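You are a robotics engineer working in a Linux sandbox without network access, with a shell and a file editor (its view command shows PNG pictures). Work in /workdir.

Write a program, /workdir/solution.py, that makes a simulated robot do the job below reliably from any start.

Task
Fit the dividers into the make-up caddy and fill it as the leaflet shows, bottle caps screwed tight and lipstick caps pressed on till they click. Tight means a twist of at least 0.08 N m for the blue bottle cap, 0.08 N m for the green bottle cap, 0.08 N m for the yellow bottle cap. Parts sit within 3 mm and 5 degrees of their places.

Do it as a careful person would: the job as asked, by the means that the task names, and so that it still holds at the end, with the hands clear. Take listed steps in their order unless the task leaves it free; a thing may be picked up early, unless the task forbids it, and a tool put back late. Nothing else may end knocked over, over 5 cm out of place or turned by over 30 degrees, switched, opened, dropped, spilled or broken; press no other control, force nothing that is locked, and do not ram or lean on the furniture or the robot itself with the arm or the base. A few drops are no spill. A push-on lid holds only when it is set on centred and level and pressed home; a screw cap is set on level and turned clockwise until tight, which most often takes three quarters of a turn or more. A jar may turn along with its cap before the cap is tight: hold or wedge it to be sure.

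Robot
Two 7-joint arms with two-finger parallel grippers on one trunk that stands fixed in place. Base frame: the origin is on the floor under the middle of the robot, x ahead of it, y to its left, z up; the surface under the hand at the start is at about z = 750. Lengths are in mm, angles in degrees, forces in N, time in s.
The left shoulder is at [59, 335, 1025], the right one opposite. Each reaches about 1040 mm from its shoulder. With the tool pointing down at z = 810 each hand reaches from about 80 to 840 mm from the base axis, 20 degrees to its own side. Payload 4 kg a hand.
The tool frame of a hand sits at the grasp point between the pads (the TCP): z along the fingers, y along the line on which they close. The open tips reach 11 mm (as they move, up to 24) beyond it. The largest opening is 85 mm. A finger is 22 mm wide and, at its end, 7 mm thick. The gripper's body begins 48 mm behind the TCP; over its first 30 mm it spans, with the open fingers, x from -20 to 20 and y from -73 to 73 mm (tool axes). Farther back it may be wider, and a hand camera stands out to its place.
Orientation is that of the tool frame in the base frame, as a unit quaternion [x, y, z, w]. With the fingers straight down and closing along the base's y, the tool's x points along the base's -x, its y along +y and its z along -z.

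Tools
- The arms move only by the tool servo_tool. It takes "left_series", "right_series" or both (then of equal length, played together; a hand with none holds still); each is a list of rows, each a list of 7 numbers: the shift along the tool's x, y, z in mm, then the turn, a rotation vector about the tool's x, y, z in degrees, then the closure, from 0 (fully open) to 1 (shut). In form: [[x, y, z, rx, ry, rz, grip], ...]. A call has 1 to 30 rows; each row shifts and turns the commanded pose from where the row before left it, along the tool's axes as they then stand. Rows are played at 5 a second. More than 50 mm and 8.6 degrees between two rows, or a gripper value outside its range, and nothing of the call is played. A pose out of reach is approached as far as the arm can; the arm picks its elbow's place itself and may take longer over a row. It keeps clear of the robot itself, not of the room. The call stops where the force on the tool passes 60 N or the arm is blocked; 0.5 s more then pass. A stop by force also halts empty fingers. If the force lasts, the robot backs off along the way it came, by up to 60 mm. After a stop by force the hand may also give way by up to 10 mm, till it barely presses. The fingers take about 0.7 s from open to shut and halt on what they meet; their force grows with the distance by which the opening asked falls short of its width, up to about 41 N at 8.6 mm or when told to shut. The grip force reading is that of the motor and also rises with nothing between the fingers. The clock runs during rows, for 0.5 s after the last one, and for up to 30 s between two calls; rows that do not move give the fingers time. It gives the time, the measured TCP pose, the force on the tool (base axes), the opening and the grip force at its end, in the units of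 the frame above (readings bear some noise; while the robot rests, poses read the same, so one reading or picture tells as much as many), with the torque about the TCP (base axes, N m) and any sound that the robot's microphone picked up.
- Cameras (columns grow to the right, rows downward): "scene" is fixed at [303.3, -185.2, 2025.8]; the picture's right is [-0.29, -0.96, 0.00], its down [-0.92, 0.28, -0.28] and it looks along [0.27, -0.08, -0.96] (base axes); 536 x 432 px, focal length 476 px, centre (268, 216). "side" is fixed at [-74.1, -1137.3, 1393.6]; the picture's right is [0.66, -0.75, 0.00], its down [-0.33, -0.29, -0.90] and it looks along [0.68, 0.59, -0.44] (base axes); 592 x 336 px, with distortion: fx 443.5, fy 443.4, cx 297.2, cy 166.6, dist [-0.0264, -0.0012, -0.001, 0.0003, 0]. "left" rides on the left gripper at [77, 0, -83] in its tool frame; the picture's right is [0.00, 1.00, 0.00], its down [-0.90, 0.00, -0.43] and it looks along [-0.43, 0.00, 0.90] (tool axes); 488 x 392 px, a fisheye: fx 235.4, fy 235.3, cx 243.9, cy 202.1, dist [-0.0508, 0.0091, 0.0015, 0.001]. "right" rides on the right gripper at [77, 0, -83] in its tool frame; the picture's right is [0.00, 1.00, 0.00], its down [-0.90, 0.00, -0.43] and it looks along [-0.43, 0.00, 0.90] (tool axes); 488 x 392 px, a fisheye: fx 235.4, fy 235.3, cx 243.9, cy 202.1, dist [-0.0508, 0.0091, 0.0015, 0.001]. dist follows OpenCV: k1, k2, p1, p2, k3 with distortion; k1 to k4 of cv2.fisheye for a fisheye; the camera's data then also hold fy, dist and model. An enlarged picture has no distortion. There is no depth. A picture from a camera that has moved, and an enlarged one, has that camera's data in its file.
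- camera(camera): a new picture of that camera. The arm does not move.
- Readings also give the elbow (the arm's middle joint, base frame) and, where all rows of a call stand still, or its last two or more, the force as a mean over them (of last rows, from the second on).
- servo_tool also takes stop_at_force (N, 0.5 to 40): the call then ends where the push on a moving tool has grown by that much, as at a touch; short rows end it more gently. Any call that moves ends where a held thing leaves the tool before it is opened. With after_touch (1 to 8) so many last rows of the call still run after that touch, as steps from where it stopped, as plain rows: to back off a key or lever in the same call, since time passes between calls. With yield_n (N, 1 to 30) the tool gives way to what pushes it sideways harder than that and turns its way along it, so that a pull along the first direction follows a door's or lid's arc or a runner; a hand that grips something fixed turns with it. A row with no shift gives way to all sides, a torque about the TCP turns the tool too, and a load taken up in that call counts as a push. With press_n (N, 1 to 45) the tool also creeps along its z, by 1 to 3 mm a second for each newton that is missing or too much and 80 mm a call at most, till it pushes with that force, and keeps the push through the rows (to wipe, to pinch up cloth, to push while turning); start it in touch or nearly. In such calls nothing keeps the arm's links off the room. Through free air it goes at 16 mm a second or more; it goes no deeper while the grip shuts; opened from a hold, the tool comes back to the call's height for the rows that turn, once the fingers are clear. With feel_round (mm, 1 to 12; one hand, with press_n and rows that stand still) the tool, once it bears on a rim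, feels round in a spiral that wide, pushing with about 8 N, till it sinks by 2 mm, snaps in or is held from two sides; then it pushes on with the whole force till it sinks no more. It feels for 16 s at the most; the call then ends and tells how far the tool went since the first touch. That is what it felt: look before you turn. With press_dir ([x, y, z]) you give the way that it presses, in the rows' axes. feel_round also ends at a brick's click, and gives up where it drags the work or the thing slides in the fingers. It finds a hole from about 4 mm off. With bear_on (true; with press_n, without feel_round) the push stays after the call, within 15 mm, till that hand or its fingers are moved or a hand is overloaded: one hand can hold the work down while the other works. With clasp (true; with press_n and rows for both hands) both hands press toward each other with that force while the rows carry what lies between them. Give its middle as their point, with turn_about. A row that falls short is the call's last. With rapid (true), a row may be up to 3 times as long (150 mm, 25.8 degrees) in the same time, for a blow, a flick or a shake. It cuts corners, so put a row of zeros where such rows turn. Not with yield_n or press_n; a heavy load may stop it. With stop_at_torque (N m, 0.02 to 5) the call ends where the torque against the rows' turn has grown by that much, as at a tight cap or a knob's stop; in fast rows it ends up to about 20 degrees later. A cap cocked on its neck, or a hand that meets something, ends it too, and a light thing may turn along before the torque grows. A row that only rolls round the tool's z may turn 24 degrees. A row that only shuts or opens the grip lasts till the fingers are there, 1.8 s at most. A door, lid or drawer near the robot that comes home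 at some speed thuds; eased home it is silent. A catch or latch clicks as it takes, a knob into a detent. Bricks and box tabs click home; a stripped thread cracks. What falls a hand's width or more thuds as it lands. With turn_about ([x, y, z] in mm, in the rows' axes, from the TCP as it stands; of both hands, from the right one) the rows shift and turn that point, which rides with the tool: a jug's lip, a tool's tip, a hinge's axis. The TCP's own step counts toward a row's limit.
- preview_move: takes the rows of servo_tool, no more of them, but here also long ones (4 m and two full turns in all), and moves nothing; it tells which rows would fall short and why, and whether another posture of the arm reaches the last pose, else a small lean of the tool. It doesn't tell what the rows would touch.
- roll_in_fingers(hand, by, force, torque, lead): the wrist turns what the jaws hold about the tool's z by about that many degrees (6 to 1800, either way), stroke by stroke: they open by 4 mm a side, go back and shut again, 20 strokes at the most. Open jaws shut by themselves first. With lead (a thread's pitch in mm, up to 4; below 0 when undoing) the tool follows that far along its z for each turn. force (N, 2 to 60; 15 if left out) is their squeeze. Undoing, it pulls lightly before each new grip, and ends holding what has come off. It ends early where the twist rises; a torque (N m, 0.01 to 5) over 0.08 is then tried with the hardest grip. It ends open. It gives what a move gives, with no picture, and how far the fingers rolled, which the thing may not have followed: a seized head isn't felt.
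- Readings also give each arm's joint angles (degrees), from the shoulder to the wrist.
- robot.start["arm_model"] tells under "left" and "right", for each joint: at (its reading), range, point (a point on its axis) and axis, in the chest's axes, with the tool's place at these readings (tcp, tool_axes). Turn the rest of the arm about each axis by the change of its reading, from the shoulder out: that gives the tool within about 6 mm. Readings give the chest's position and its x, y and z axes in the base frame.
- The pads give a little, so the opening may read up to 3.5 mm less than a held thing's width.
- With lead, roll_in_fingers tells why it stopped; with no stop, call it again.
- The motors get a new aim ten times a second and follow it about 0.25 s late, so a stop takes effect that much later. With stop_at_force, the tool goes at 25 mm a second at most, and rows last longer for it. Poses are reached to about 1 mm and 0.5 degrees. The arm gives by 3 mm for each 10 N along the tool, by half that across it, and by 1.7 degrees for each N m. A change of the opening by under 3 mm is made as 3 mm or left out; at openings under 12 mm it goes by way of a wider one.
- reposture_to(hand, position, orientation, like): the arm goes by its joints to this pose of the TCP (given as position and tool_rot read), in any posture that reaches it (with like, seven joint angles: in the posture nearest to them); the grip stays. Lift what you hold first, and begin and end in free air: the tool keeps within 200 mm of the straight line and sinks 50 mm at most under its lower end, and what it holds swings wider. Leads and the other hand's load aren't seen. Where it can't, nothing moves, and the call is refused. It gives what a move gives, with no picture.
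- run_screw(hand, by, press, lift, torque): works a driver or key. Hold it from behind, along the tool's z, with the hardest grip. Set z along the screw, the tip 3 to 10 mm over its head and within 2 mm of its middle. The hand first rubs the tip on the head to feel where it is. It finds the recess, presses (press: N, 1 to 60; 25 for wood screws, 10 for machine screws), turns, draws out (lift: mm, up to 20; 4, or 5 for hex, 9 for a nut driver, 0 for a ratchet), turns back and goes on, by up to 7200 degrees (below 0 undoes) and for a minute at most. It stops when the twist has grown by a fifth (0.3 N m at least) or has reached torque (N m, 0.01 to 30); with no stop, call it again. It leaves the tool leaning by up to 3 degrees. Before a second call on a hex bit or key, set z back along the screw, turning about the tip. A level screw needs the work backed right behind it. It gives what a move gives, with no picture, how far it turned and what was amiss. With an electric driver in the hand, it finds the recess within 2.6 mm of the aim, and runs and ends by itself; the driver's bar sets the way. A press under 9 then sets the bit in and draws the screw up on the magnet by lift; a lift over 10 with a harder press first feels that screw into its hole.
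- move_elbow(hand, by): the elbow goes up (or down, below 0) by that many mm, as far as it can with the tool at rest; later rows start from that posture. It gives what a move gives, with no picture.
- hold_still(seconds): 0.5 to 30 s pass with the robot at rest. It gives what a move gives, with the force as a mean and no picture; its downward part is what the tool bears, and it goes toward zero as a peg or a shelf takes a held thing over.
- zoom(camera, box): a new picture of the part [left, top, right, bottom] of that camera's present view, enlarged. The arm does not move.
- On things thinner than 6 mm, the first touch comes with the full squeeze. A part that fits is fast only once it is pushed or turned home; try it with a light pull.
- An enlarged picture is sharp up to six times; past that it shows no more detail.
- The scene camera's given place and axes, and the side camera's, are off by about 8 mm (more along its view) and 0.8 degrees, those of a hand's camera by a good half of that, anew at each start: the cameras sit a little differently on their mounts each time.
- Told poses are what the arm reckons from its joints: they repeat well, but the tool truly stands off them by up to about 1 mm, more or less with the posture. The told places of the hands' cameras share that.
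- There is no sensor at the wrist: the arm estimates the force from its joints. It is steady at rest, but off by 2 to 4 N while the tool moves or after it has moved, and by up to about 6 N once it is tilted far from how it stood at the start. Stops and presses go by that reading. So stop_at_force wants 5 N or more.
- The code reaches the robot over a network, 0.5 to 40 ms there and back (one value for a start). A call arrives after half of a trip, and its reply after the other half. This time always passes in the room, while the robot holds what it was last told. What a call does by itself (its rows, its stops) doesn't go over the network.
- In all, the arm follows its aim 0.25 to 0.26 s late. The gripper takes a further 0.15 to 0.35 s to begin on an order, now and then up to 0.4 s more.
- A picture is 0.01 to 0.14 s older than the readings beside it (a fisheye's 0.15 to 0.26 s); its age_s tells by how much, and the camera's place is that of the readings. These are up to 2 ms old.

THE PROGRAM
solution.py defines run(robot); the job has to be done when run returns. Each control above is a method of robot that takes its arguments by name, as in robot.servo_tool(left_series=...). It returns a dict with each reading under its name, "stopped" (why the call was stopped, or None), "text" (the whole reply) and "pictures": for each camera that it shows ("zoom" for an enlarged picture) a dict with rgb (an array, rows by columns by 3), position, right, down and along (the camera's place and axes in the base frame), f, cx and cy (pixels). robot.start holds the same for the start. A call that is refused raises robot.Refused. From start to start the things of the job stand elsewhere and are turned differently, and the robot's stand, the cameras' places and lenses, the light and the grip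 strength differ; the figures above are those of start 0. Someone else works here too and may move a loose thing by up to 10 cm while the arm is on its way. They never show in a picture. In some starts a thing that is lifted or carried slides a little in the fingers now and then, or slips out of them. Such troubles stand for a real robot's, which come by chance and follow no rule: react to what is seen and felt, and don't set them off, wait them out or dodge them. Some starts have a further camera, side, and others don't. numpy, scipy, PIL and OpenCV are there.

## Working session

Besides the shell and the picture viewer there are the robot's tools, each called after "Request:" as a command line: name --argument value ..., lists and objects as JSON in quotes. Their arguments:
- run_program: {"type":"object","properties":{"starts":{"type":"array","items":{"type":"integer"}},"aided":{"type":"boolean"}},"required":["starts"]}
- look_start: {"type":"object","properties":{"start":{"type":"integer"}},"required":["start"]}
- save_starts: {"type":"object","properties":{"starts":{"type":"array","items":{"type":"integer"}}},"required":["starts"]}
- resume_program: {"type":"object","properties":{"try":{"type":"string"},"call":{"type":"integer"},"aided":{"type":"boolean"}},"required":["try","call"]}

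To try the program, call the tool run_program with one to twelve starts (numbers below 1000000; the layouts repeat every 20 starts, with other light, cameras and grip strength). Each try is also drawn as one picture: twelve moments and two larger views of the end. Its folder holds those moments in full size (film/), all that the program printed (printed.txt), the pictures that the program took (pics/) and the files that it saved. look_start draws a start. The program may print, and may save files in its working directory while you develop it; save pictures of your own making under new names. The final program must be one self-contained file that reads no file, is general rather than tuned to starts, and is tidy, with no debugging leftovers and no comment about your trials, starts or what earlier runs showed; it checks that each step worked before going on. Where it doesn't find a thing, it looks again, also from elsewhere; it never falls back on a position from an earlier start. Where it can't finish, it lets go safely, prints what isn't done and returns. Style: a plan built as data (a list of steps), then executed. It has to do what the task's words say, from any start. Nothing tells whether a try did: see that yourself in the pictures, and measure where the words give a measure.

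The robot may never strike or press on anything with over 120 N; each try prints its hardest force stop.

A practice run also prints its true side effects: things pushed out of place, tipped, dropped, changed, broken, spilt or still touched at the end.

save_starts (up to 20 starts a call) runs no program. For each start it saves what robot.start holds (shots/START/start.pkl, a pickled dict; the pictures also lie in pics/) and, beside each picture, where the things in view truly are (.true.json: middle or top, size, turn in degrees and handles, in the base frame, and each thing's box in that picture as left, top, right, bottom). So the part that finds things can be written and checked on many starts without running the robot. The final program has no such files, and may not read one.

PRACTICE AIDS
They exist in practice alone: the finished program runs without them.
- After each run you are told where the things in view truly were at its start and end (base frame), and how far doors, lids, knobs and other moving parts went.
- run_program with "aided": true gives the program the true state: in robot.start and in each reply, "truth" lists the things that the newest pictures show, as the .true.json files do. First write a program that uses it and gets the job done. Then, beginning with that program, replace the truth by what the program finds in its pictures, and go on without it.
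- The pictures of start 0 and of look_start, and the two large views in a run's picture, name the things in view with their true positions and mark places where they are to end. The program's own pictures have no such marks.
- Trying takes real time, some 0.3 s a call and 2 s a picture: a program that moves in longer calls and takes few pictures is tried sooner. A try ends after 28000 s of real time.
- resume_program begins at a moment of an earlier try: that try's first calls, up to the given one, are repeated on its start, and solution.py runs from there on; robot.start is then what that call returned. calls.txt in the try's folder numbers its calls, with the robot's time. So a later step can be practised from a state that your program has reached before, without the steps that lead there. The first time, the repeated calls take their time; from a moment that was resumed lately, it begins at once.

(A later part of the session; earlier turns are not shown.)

View /workdir/v/scene6.png

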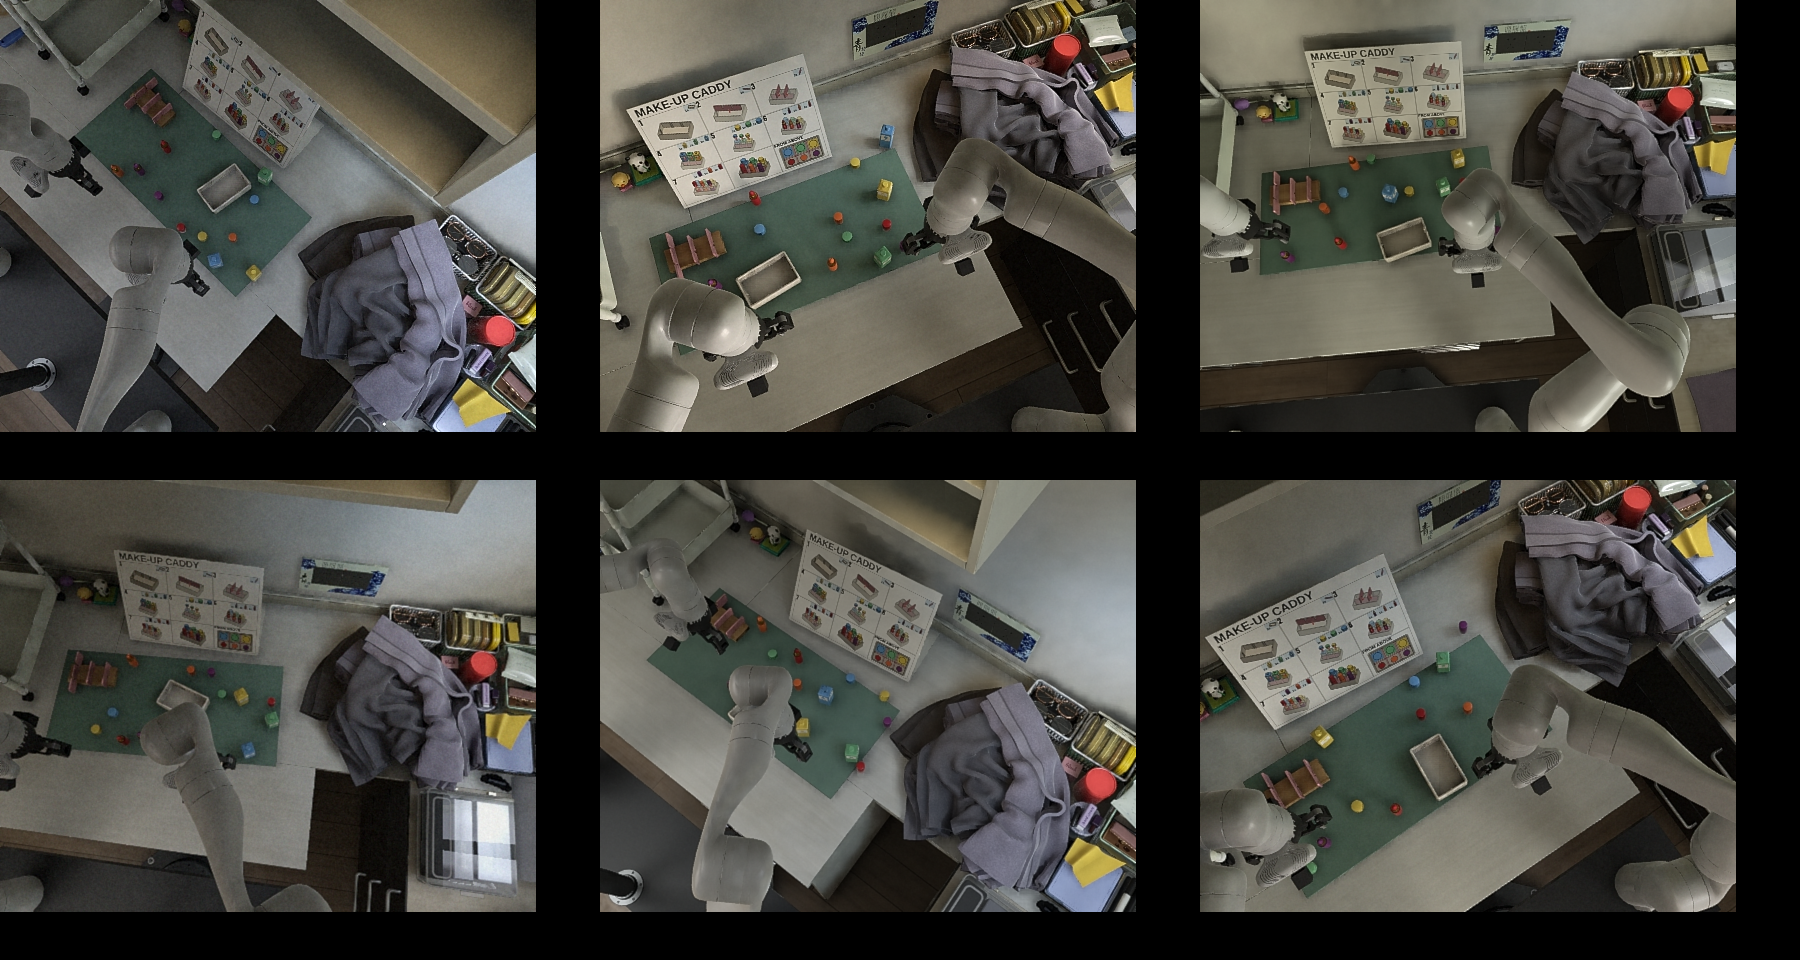

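View /workdir/v/scene12.png

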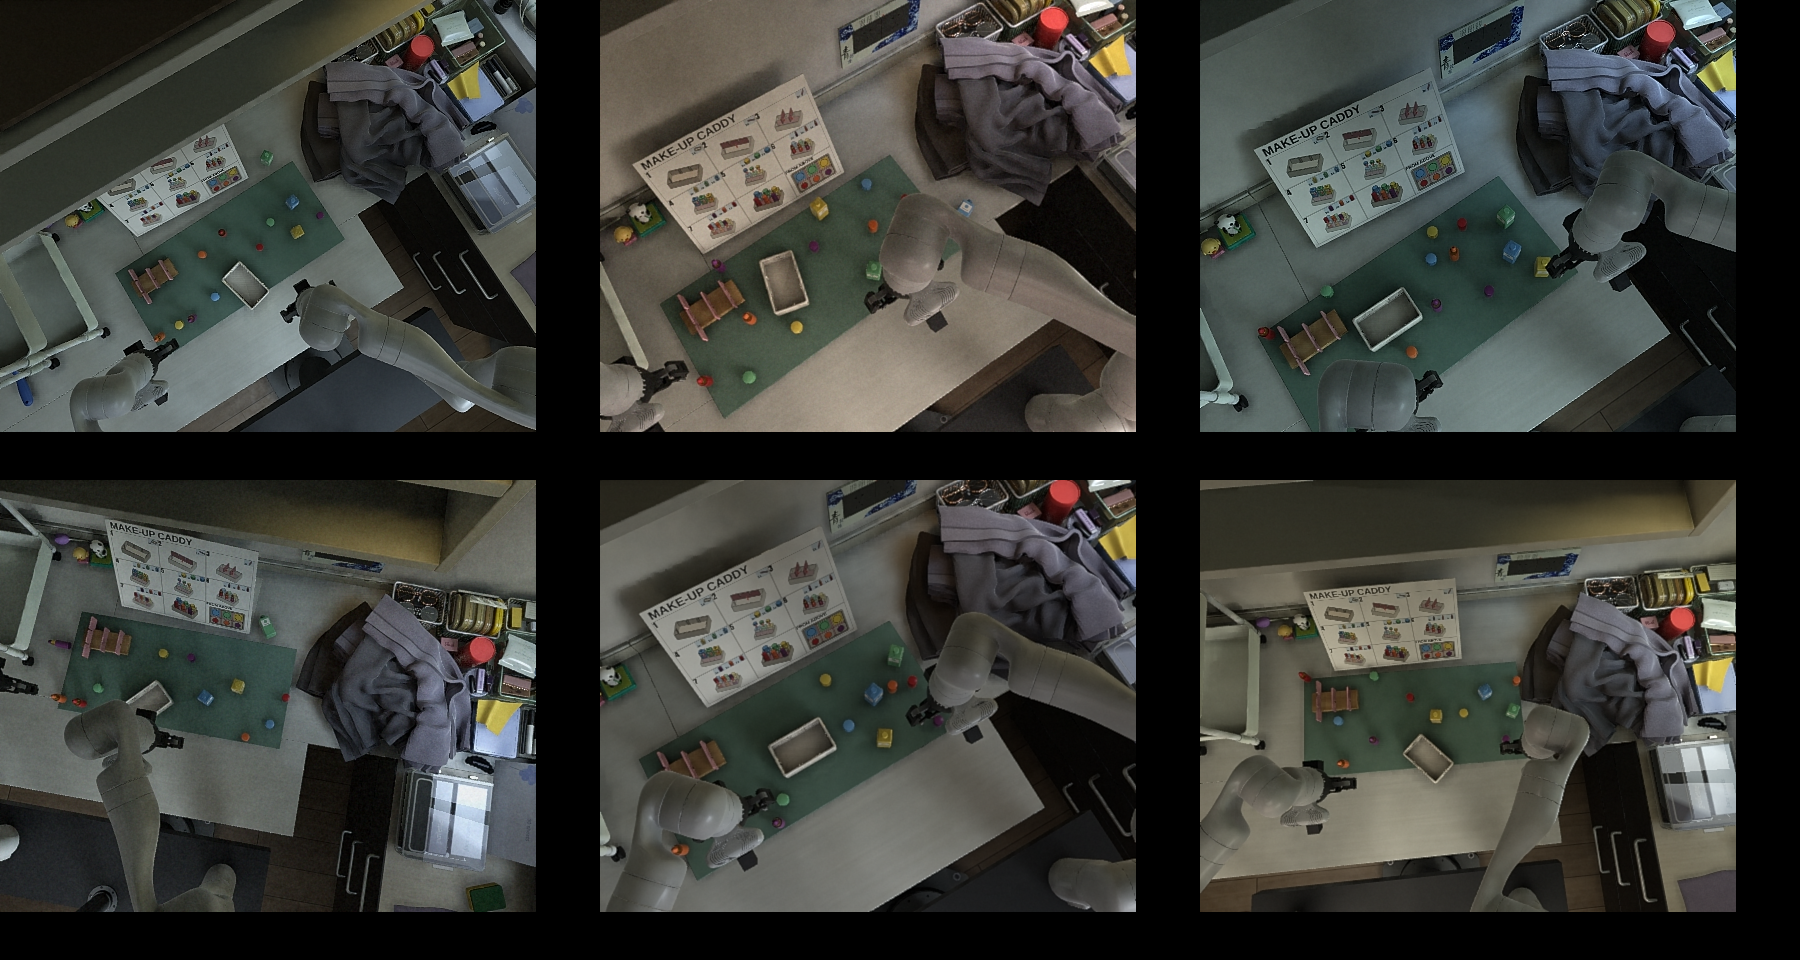

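```bash
cd /workdir; ls -R runs/003_start0; cat runs/003_start0/calls.txt; cat > mont.py <<'E'
import sys
from PIL import Image, ImageDraw
def mont(files,out,cols=3,scale=1.0,label=True):
    ims=[Image.open(f).convert('RGB') for f in files]
    ims=[im.resize((int(im.width*scale),int(im.height*scale)),Image.LANCZOS) if scale!=1 else im for im in ims]
    w=max(i.width for i in ims);h=max(i.height for i in ims)
    rows=(len(ims)+cols-1)//cols
    W=Image.new('RGB',(w*cols,h*rows))
    for j,(im,f) in enumerate(zip(ims,files)):
        if label: ImageDraw.Draw(im).text((2,2),f.split('/')[-1],fill=(255,255,0))
        W.paste(im,((j%cols)*w,(j//cols)*h))
    W.save(out)
if __name__=='__main__':
    mont(sys.argv[4:],sys.argv[1],int(sys.argv[2]),float(sys.argv[3]))
E
python3 mont.py v/m.png 3 1 $(ls runs/003_start0/pics/*zoom*.png)
```

```text
runs/003_start0:
calls.txt
film
film.png
pics
printed.txt
solution.py

runs/003_start0/film:
00_0s.png
01_0s.png
02_0s.png
03_0s.png
04_0s.png
05_0s.png
06_0s.png
07_0s.png
08_0s.png
09_0s.png
10_0s.png
11_0s.png

runs/003_start0/pics:
000_left.json
000_left.png
000_right.json
000_right.png
000_scene.json
000_scene.png
000_side.json
000_side.png
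001_zoom.json
001_zoom.png
002_zoom.json
002_zoom.png
003_zoom.json
003_zoom.png
004_zoom.json
004_zoom.png
005_zoom.json
005_zoom.png
006_zoom.json
006_zoom.png
007_zoom.json
007_zoom.png
008_zoom.json
008_zoom.png
009_zoom.json
009_zoom.png
1 0.1 s zoom
2 0.1 s zoom
3 0.1 s zoom
4 0.2 s zoom
5 0.2 s zoom
6 0.3 s zoom
7 0.3 s zoom
8 0.4 s zoom
9 0.4 s zoom
```

View /workdir/v/m.png

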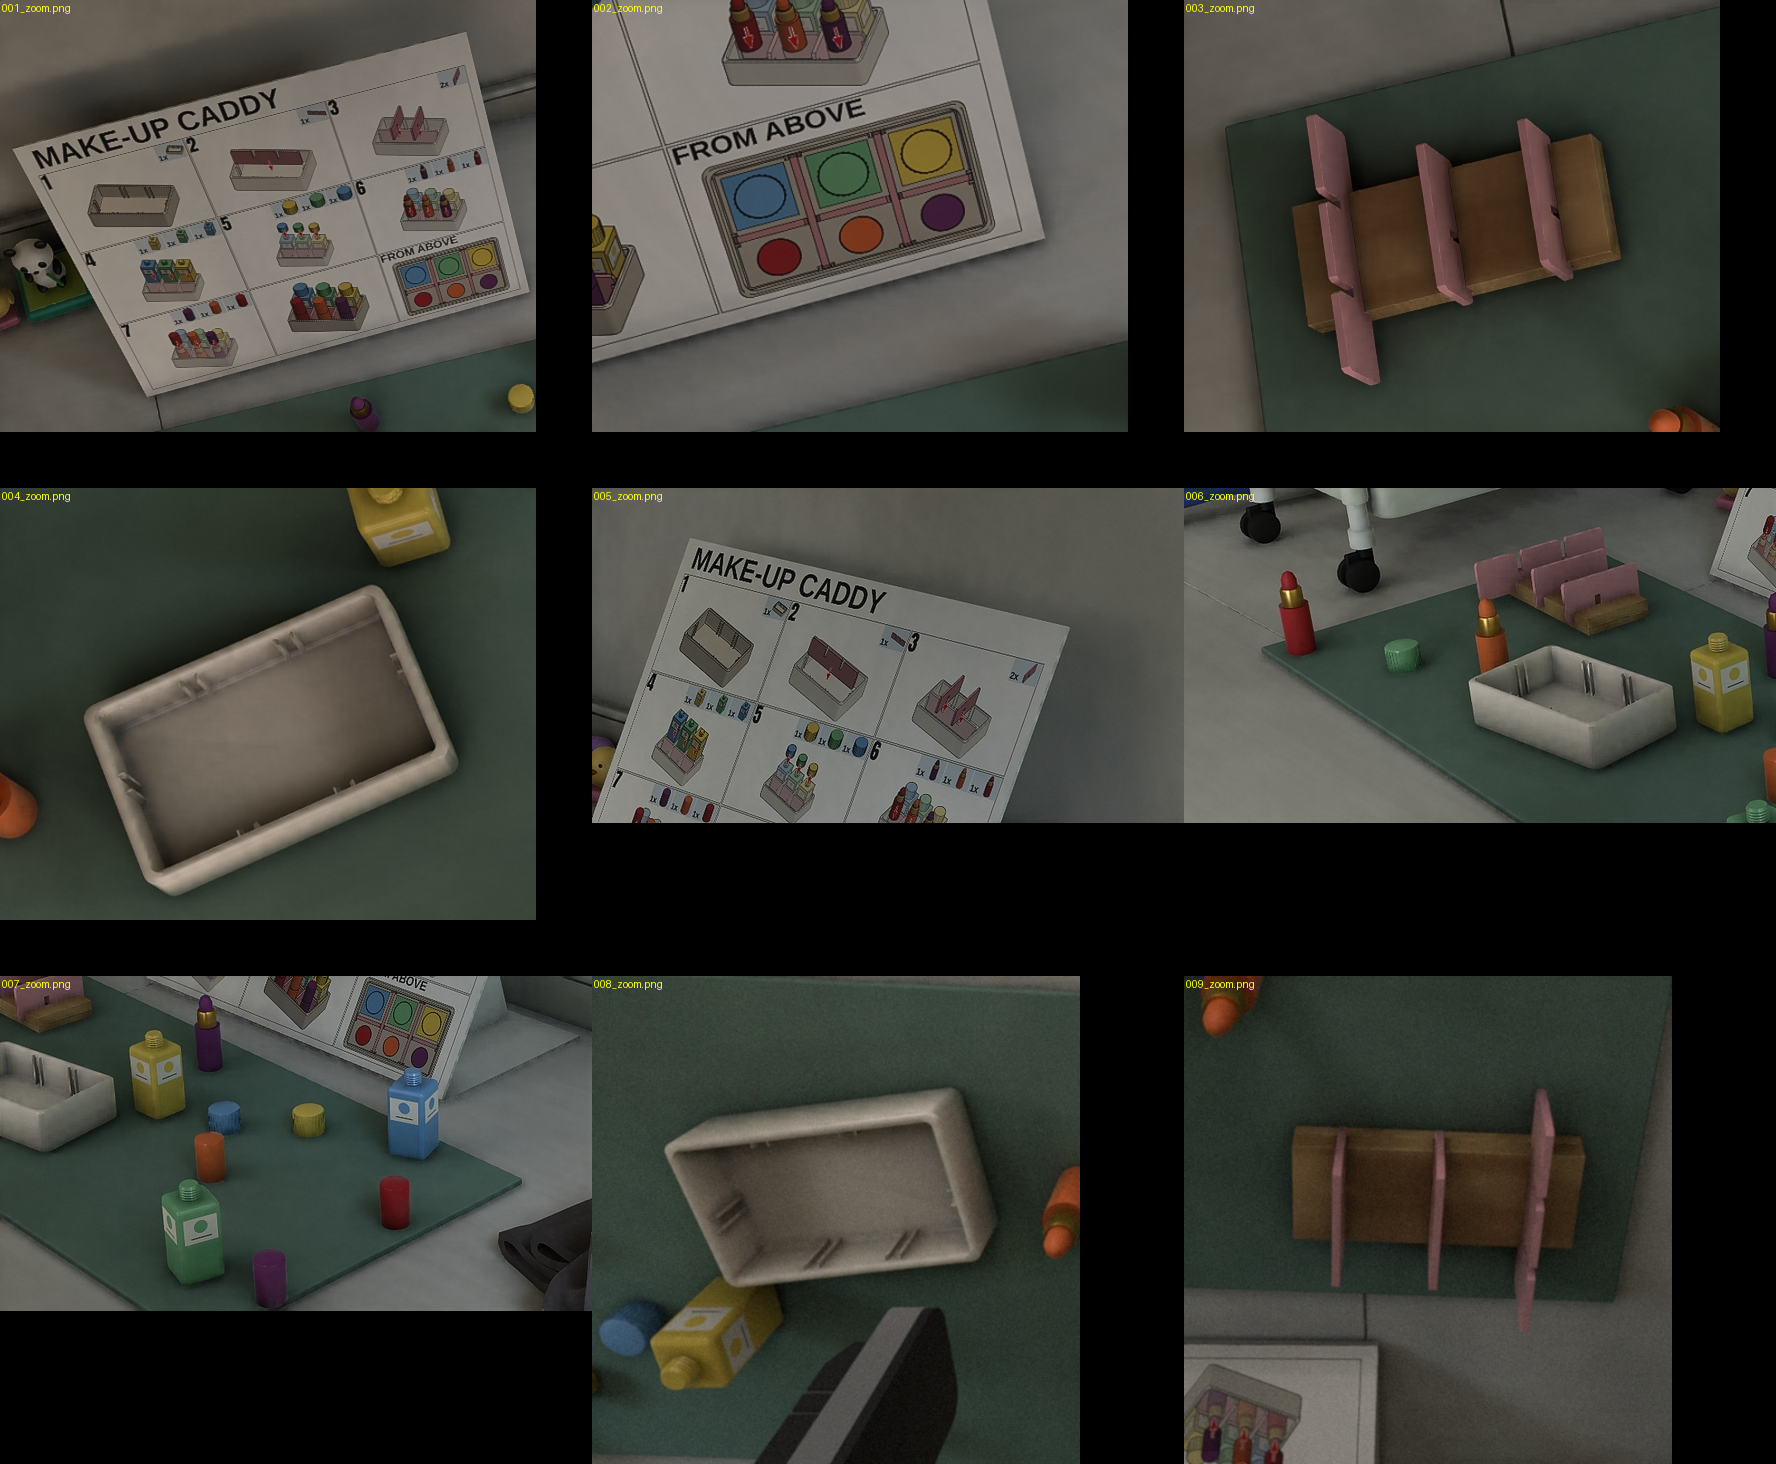

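View /workdir/runs/003_start0/film.png

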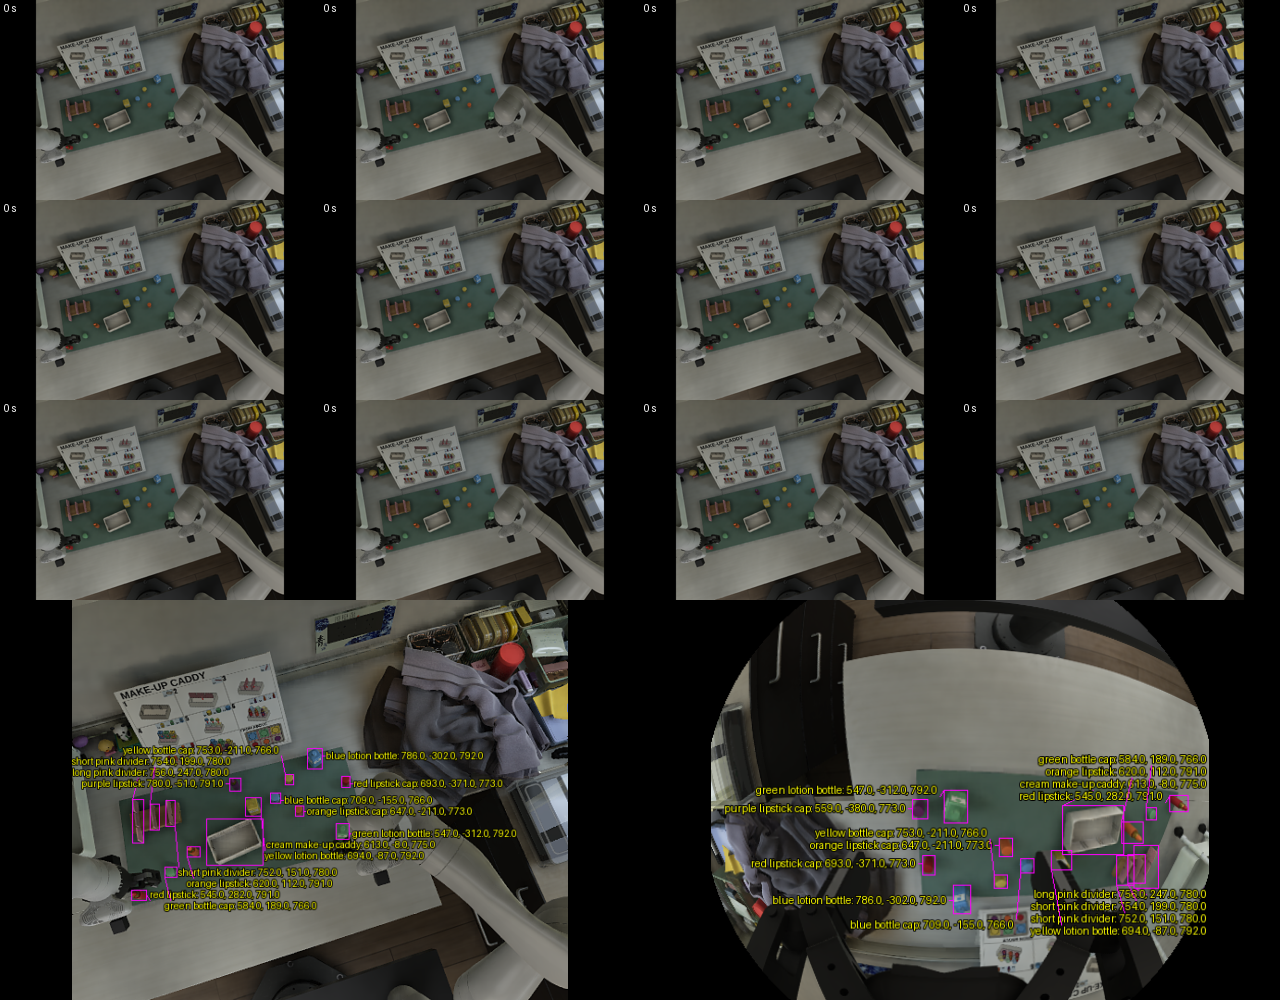

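```bash
cd /workdir; python3 -c "
import json,pickle,numpy as np
for i in range(20):
    T={}
    for c in ['scene','left','right','side']:
        for t in json.load(open(f'/workdir/shots/{i}/pics/000_{c}.true.json'))['things']:
            T[(t['name'],tuple(t['centre']))]=t
    P=np.array([t['centre'] for t in T.values()])
    L=np.hypot(P[:,0]-59,P[:,1]-335);R=np.hypot(P[:,0]-59,P[:,1]+335)
    names=[t['name'] for t in T.values()]
    m=np.minimum(L,R); k=m.argmax()
    D=np.linalg.norm(P[:,None,:2]-P[None,:,:2],axis=2)+np.eye(len(P))*999
    sm=[j for j,n in enumerate(names) if 'divider' not in n and 'caddy' not in n]
    print(i,P.min(0)[:2],P.max(0)[:2],set(t['foot_top_z'][0] for t in T.values()),'far',names[k],m[k].round(),'caddy L,R',L[0].round(),R[0].round(),'mind',D[np.ix_(sm,sm)].min().round(), set(t['tilt'] for t in T.values()))
"
cat > solution.py <<'E'
import numpy as np, time
from scipy.spatial.transform import Rotation as Rot
def down(yaw,tilt=0):
    return Rot.from_euler('z',yaw,degrees=True)*Rot.from_quat([0,1,0,0])*Rot.from_euler('y',tilt,degrees=True)
class R:
    def __init__(s,robot): s.r=robot; s.last=robot.start; s.g={'left':0,'right':0}
    def pose(s,h): return np.array(s.last[h+'_position']),Rot.from_quat(s.last[h+'_tool_rot'])
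    def go(s,h,p,q,g=None,step=40,**kw):
        p0,q0=s.pose(h); p=np.array(p,float)
        if g is not None: s.g[h]=g
        rv=(q0.inv()*q).as_rotvec(degrees=True)
        n=int(max(1,np.ceil(np.linalg.norm(p-p0)/step),np.ceil(np.linalg.norm(rv)/8)))
        rows=[];qq=q0
        for i in range(n):
            rows.append(list(qq.inv().apply((p-p0)/n))+list(rv/n)+[s.g[h]])
            qq=qq*Rot.from_rotvec(rv/n,degrees=True)
        rows=[[float(x) for x in r] for r in rows]
        for k in range(0,n,30):
            t=time.time()
            s.last=s.r.servo_tool(**{h+'_series':rows[k:k+30]},**kw)
            print('servo',round(time.time()-t,2),s.last['time'],s.last['stopped'],list(s.last['pictures'].keys()),np.round(np.array(s.last[h+'_position'])-p,1),np.round((s.pose(h)[1].inv()*q).as_rotvec(degrees=True),2))
    def zoom(s,h,P,half):
        c=s.last['pictures'][h]
        d=np.array(P)-c['position']; x,y,z=d@c['right'],d@c['down'],d@c['along']
        r=np.hypot(x,y);th=np.arctan2(r,z);k=c['dist'];td=th*(1+k[0]*th**2+k[1]*th**4+k[2]*th**6+k[3]*th**8)
        u,v=c['cx']+c['f']*td*x/r,c['cy']+c['fy']*td*y/r
        t=time.time()
        o=s.r.zoom(camera=h,box=[int(u-half),int(v-half),int(u+half),int(v+half)])
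        print('zoom',round(time.time()-t,2),o['text'],{k:v for k,v in o['pictures']['zoom'].items() if k in('f','cx','cy','along')},o['pictures']['zoom']['rgb'].shape)
def run(robot):
    a=R(robot)
    print(robot.start['truth'].keys() if hasattr(robot.start['truth'],'keys') else robot.start['truth'][:2])
    for b in ([68,95,118,140],[112,85,162,125],[165,70,215,112],[80,125,130,165],[125,110,175,150],[175,97,225,137],[90,155,140,195],[138,138,188,178],[182,128,235,170]):
        robot.zoom(camera='scene',box=b)
    a.go('left',[690,-8,930],down(0))
    print(a.last['text'])
    a.zoom('left',[613,-8,794],95)
    a.go('left',[660,-8,930],down(0,25))
    a.zoom('left',[613,-8,794],95)
    a.go('left',[660,200,930],down(0,-10))
    a.zoom('left',[754,199,780],70)
    a.go('left',[754,180,860],down(-90,0),g=0.7)
    a.zoom('left',[754,199,780],120)
    a.go('left',[730,80,860],down(90,0),g=0.9)
    a.zoom('left',[754,199,780],90)
    print(a.last['text'])
E
```

```text
0 [ 545. -380.] [786. 282.] {762.0, 756.0} far purple lipstick 775.0 caddy L,R 652.0 643.0 mind 69.0 {0}
1 [ 497. -228.] [762. 357.] {762.0, 756.0} far blue lotion bottle 731.0 caddy L,R 622.0 648.0 mind 58.0 {0}
2 [ 510. -338.] [798. 303.] {762.0, 756.0} far red lipstick cap 739.0 caddy L,R 595.0 595.0 mind 52.0 {0}
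3 [ 487. -332.] [761. 271.] {762.0, 756.0} far green lotion bottle 767.0 caddy L,R 655.0 628.0 mind 46.0 {0}
4 [ 504. -344.] [826. 240.] {762.0, 756.0, 750.0} far orange lipstick cap 767.0 caddy L,R 727.0 632.0 mind 61.0 {0}
5 [ 511. -488.] [758. 204.] {762.0, 756.0} far yellow lotion bottle 763.0 caddy L,R 716.0 626.0 mind 62.0 {0}
6 [ 492. -249.] [774. 382.] {762.0, 756.0} far green lotion bottle 757.0 caddy L,R 702.0 685.0 mind 64.0 {0}
7 [ 557. -310.] [870. 319.] {762.0, 756.0, 750.0} far red lipstick 814.0 caddy L,R 595.0 716.0 mind 54.0 {0, 11}
8 [ 543. -393.] [833. 242.] {762.0, 756.0} far green bottle cap 830.0 caddy L,R 686.0 548.0 mind 52.0 {0}
9 [ 505. -273.] [756. 350.] {762.0, 756.0} far orange lipstick cap 765.0 caddy L,R 675.0 676.0 mind 58.0 {0}
10 [ 509. -294.] [759. 363.] {762.0, 756.0, 749.0, 750.0} far blue bottle cap 722.0 caddy L,R 535.0 590.0 mind 42.0 {0, 22}
11 [ 487. -337.] [816. 364.] {762.0, 756.0, 748.0, 750.0} far purple lipstick cap 757.0 caddy L,R 631.0 531.0 mind 64.0 {0, 90}
12 [ 546. -306.] [870. 334.] {762.0, 756.0, 750.0} far green lotion bottle 815.0 caddy L,R 581.0 602.0 mind 48.0 {0}
13 [ 496. -460.] [765. 282.] {762.0, 756.0, 750.0} far purple lipstick 734.0 caddy L,R 664.0 682.0 mind 97.0 {0, 90}
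14 [ 547. -249.] [775. 367.] {762.0, 756.0} far yellow bottle cap 757.0 caddy L,R 619.0 737.0 mind 56.0 {0}
15 [ 487. -429.] [844. 305.] {745.0, 762.0, 756.0, 750.0} far green lotion bottle 785.0 caddy L,R 588.0 572.0 mind 65.0 {0, 90}
16 [ 486. -253.] [737. 402.] {762.0, 756.0} far yellow bottle cap 729.0 caddy L,R 619.0 679.0 mind 51.0 {0}
17 [ 508. -392.] [806. 283.] {762.0, 756.0} far green bottle cap 781.0 caddy L,R 619.0 511.0 mind 86.0 {0}
18 [ 495. -343.] [751. 329.] {762.0, 756.0} far green lotion bottle 751.0 caddy L,R 696.0 694.0 mind 57.0 {0}
19 [ 537. -380.] [872. 305.] {762.0, 756.0, 750.0} far blue lotion bottle 814.0 caddy L,R 770.0 727.0 mind 59.0 {0}
```

Request:
run_program --starts '[0]' --aided true

```text
start 0: the program crashed; ended at 3 s after 10 calls; force stops 0; side effects: none; picture: runs/004_start0/film.png
truly, at the start (base frame, mm): cream make-up caddy middle [613.0, -8.0, 775.0], turned 97.0 degrees; long pink divider middle [756.0, 247.0, 780.0], turned -93.0 degrees; short pink divider middle [754.0, 199.0, 780.0], turned -93.0 degrees; short pink divider middle [752.0, 151.0, 780.0], turned -93.0 degrees; red lipstick middle [545.0, 282.0, 791.0], turned -18.0 degrees; orange lipstick middle [620.0, 112.0, 791.0], turned -112.0 degrees; purple lipstick middle [780.0, -51.0, 791.0], turned -65.0 degrees; blue lotion bottle middle [786.0, -302.0, 792.0], turned 108.0 degrees; green lotion bottle middle [547.0, -312.0, 792.0], turned -108.0 degrees; yellow lotion bottle middle [694.0, -87.0, 792.0], turned -90.0 degrees; red lipstick cap middle [693.0, -371.0, 773.0], turned 135.0 degrees; orange lipstick cap middle [647.0, -211.0, 773.0], turned -115.0 degrees; purple lipstick cap middle [559.0, -380.0, 773.0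], turned 82.0 degrees; blue bottle cap middle [709.0, -155.0, 766.0], turned -21.0 degrees; green bottle cap middle [584.0, 189.0, 766.0], turned -168.0 degrees; yellow bottle cap middle [753.0, -211.0, 766.0], turned 115.0 degrees
truly, at the end (base frame, mm): cream make-up caddy middle [613.0, -8.0, 775.0], turned 97.0 degrees; long pink divider middle [756.0, 247.0, 780.0], turned -93.0 degrees; short pink divider middle [754.0, 199.0, 780.0], turned -93.0 degrees; short pink divider middle [752.0, 151.0, 780.0], turned -93.0 degrees; red lipstick middle [545.0, 282.0, 791.0], turned -18.0 degrees; orange lipstick middle [620.0, 112.0, 791.0], turned -112.0 degrees; purple lipstick middle [780.0, -51.0, 791.0], turned -65.0 degrees; blue lotion bottle middle [786.0, -302.0, 792.0], turned 108.0 degrees; green lotion bottle middle [547.0, -312.0, 792.0], turned -108.0 degrees; yellow lotion bottle middle [694.0, -87.0, 792.0], turned -90.0 degrees; red lipstick cap middle [693.0, -371.0, 773.0], turned 135.0 degrees; orange lipstick cap middle [647.0, -211.0, 773.0], turned -115.0 degrees; purple lipstick cap middle [559.0, -380.0, 773.0], turned 82.0 degrees; blue bottle cap middle [709.0, -155.0, 766.0], turned -21.0 degrees; green bottle cap middle [584.0, 189.0, 766.0], turned -168.0 degrees; yellow bottle cap middle [753.0, -211.0, 766.0], turned 115.0 degrees
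[{'name': 'cream make-up caddy', 'centre': [613.0, -8.0, 775.0], 'size': [138.0, 84.0, 38.0], 'yaw': 97.0, 'tilt': 0, 'foot_top_z': [756.0, 794.0]}, {'name': 'long pink divider', 'centre': [756.0, 247.0, 780.0], 'size': [4.0, 127.0, 36.0], 'yaw': -93.0, 'tilt': 0, 'foot_top_z': [762.0, 798.0]}]
servo 1.55 3.0 None [] [-9.3  8.8  3.8] [-0.11  0.23 -0.11]
time: 3.0
left_position: [680.7, 0.8, 933.8]
left_tool_rot: [0.001, 1.0, -0.001, 0.002]
left_ft_force: [2.0, -0.5, -0.1]
left_moment: [0.17, 0.28, 0.02]
left_grip_width: 85.1
left_grasp_force: 0.1
left_joint angles: [27.2, 72.2, -34.5, 3.1, 34.0, 105.1, 151.1]
left_elbow: [418.1, 152.9, 1157.0]
left hand out of reach, approached as far as the arm can: row 8 (row 8: joint 4 at its end (1 is at the shoulder); short by 13.0 mm and 0.0 degrees)
right_position: [444.0, -313.8, 1090.0]
right_tool_rot: [0.001, 1.0, 0.001, 0.001]
right_ft_force: [0.3, -0.5, 0.7]
right_moment: [-0.07, 0.16, 0.01]
right_grip_width: 85.1
right_grasp_force: 0.0
right_joint angles: [-49.5, 31.2, -86.0, 85.8, 31.1, 91.4, 144.9]
right_elbow: [189.9, -499.0, 1387.9]
left joints allow a turn about the tool's z of: [20.0, -320.0]
chest position: [0.2, 0.0, 1024.6]
chest axes: [[1.0, 0.0, 0.0], [0.0, 1.0, 0.0], [0.0, 0.0, 1.0]]
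Traceback (most recent call last):
  File "solution.py", line 37, in run
    a.zoom('left',[613,-8,794],95)
    ~~~~~~^^^^^^^^^^^^^^^^^^^^^^^^
  File "solution.py", line 23, in zoom
    c=s.last['pictures'][h]
      ~~~~~~~~~~~~~~~~~~^^^
KeyError: 'left'
```

```bash
cd /workdir; cat > tr.py <<'E'
import json,pickle,numpy as np
def truth(i):
    T={}
    for c in ['scene','left','right','side']:
        try: f=json.load(open(f'/workdir/shots/{i}/pics/000_{c}.true.json'))
        except FileNotFoundError: continue
        for t in f['things']:
            T[(t['name'],tuple(t['centre']))]=t
    return list(T.values())
E
python3 -c "
from tr import *
for i in range(20):
    for t in truth(i):
        P=t['centre'];L=np.hypot(P[0]-59,P[1]-335);R=np.hypot(P[0]-59,P[1]+335)
        if t['tilt'] or t['foot_top_z'][0] not in (756,762) or min(L,R)>745: print(i,t['name'],P,t['yaw'],'tilt',t['tilt'],t['foot_top_z'],int(L),int(R),{k:v for k,v in t.items() if k not in('name','centre','yaw','tilt','foot_top_z','box','size')})
"; python3 mont.py v/m.png 3 1 $(ls runs/004_start0/pics/*zoom*.png)
```

```text
0 purple lipstick [780.0, -51.0, 791.0] -65.0 tilt 0 [756.0, 827.0] 817 774 {}
3 green lotion bottle [751.0, -4.0, 792.0] -179.0 tilt 0 [756.0, 829.0] 770 767 {}
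4 orange lipstick cap [826.0, -344.0, 767.0] -86.0 tilt 0 [750.0, 785.0] 1024 767 {}
4 green bottle cap [787.0, 158.0, 766.0] 11.0 tilt 0 [756.0, 776.0] 749 879 {}
5 yellow lotion bottle [758.0, -28.0, 792.0] -104.0 tilt 0 [756.0, 829.0] 787 763 {}
6 green lotion bottle [772.0, -81.0, 792.0] 101.0 tilt 0 [756.0, 829.0] 825 756 {}
6 green bottle cap [774.0, 120.0, 766.0] 87.0 tilt 0 [756.0, 776.0] 746 847 {}
7 red lipstick [833.0, 84.0, 791.0] -136.0 tilt 0 [756.0, 827.0] 813 880 {}
7 blue lotion bottle [870.0, -310.0, 789.0] 53.0 tilt 11 [750.0, 828.0] 1036 811 {}
7 yellow bottle cap [835.0, -201.0, 766.0] -63.0 tilt 0 [756.0, 776.0] 943 787 {}
8 orange lipstick [816.0, 14.0, 791.0] 13.0 tilt 0 [756.0, 827.0] 822 833 {}
8 green bottle cap [833.0, -35.0, 766.0] 12.0 tilt 0 [756.0, 776.0] 857 830 {}
9 orange lipstick cap [749.0, -4.0, 773.0] 152.0 tilt 0 [756.0, 791.0] 768 765 {}
10 red lipstick cap [548.0, -294.0, 767.0] 10.0 tilt 0 [750.0, 785.0] 796 490 {}
10 yellow bottle cap [759.0, -220.0, 764.0] -79.0 tilt 22 [749.0, 779.0] 893 709 {}
11 orange lipstick [674.0, 364.0, 761.0] -178.0 tilt 90 [748.0, 775.0] 615 931 {}
11 purple lipstick cap [816.0, -337.0, 767.0] 141.0 tilt 0 [750.0, 785.0] 1012 757 {}
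12 red lipstick [730.0, -3.0, 791.0] 167.0 tilt 0 [756.0, 827.0] 751 748 {}
12 green lotion bottle [870.0, -256.0, 786.0] 32.0 tilt 0 [750.0, 823.0] 1003 814 {}
13 blue lotion bottle [555.0, -460.0, 766.0] -155.0 tilt 90 [750.0, 783.0] 937 511 {}
14 yellow bottle cap [771.0, -77.0, 766.0] 154.0 tilt 0 [756.0, 776.0] 822 757 {}
15 purple lipstick [674.0, 305.0, 761.0] -2.0 tilt 90 [745.0, 777.0] 615 887 {}
15 green lotion bottle [844.0, -331.0, 766.0] 33.0 tilt 90 [750.0, 783.0] 1029 785 {}
17 red lipstick [806.0, 283.0, 791.0] 112.0 tilt 0 [756.0, 827.0] 748 969 {}
17 green bottle cap [792.0, 65.0, 766.0] -63.0 tilt 0 [756.0, 776.0] 781 835 {}
18 green lotion bottle [751.0, -44.0, 792.0] 116.0 tilt 0 [756.0, 829.0] 788 750 {}
19 blue lotion bottle [872.0, -367.0, 786.0] -104.0 tilt 0 [750.0, 823.0] 1074 813 {}
```

View /workdir/v/m.png

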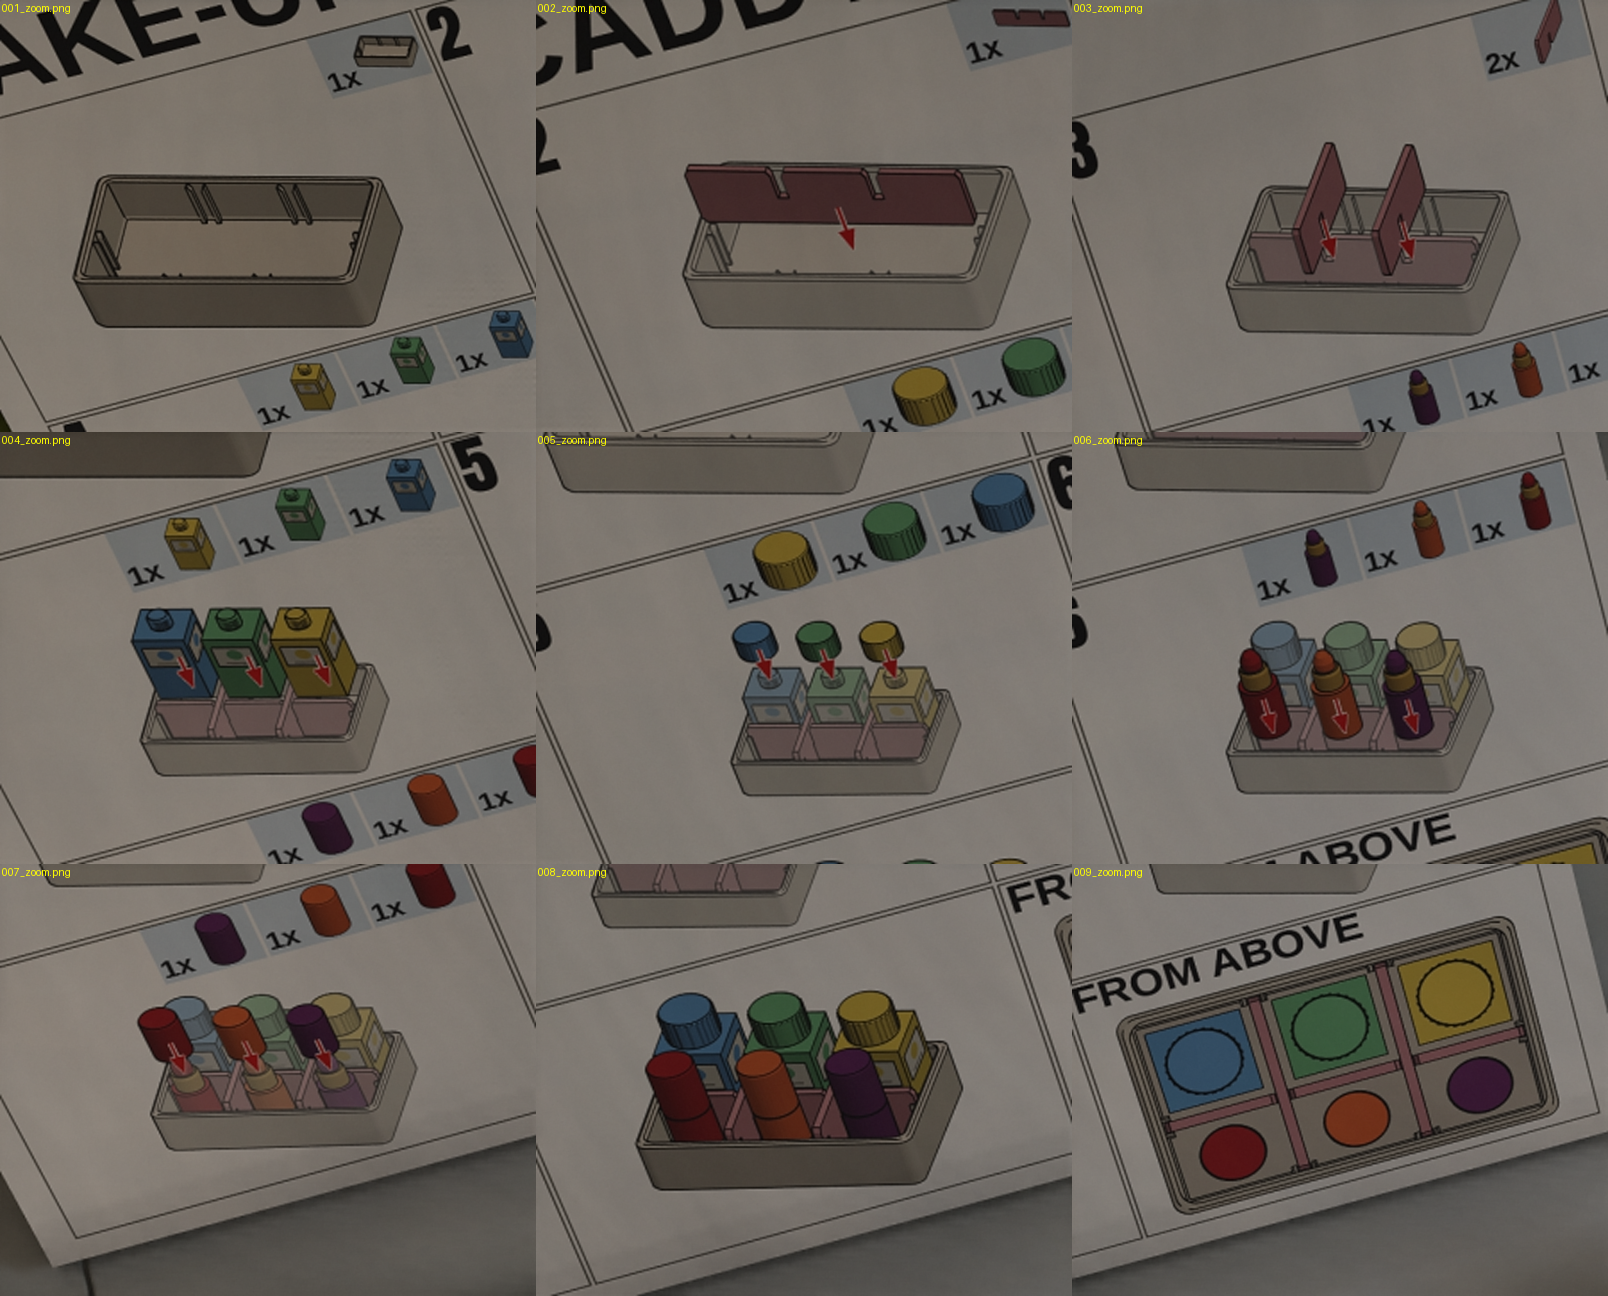

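```bash
cd /workdir; python3 - <<'E'
s=open('solution.py').read()
s=s.replace("c=s.last['pictures'][h]\n","t=time.time(); o=s.r.camera(camera=h); c=o['pictures'][h]; print('cam',round(time.time()-t,2),o['text'],[k for k in o])\n")
s=s[:s.index('def run')]+'''def run(robot):
    a=R(robot)
    a.go('left',[660,-8,900],down(0))
    a.zoom('left',[613,-8,794],105)
    a.go('left',[620,-8,900],down(0,-25))
    a.zoom('left',[613,-8,794],105)
    a.go('left',[613,40,880],down(90,0))
    a.zoom('left',[613,-8,794],120)
    a.go('left',[660,200,930],down(0,-10))
    a.zoom('left',[754,199,780],70)
    a.go('left',[740,150,860],down(90,0),g=0.7)
    a.zoom('left',[754,199,780],100)
    a.go('left',[730,130,860],down(90,-40),g=0.9)
    a.zoom('left',[752,151,780],90)
    a.go('left',[545,220,860],down(90,-40),g=0.0)
    a.zoom('left',[545,282,790],70)
    print(a.last['text'])
    a.go('right',[520,-312,860],down(0,-40),g=0.0)
    a.zoom('right',[547,-312,790],80)
    a.go('right',[690,-170,860],down(0,-40),g=0.0)
    a.zoom('right',[709,-155,766],50)
    print(robot.preview_move(right_series=[[0,0,0,0,0,170,0],[-300,0,0,0,0,0,0]])['text'])
'''
open('solution.py','w').write(s)
E
```

```text
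(no output)
```

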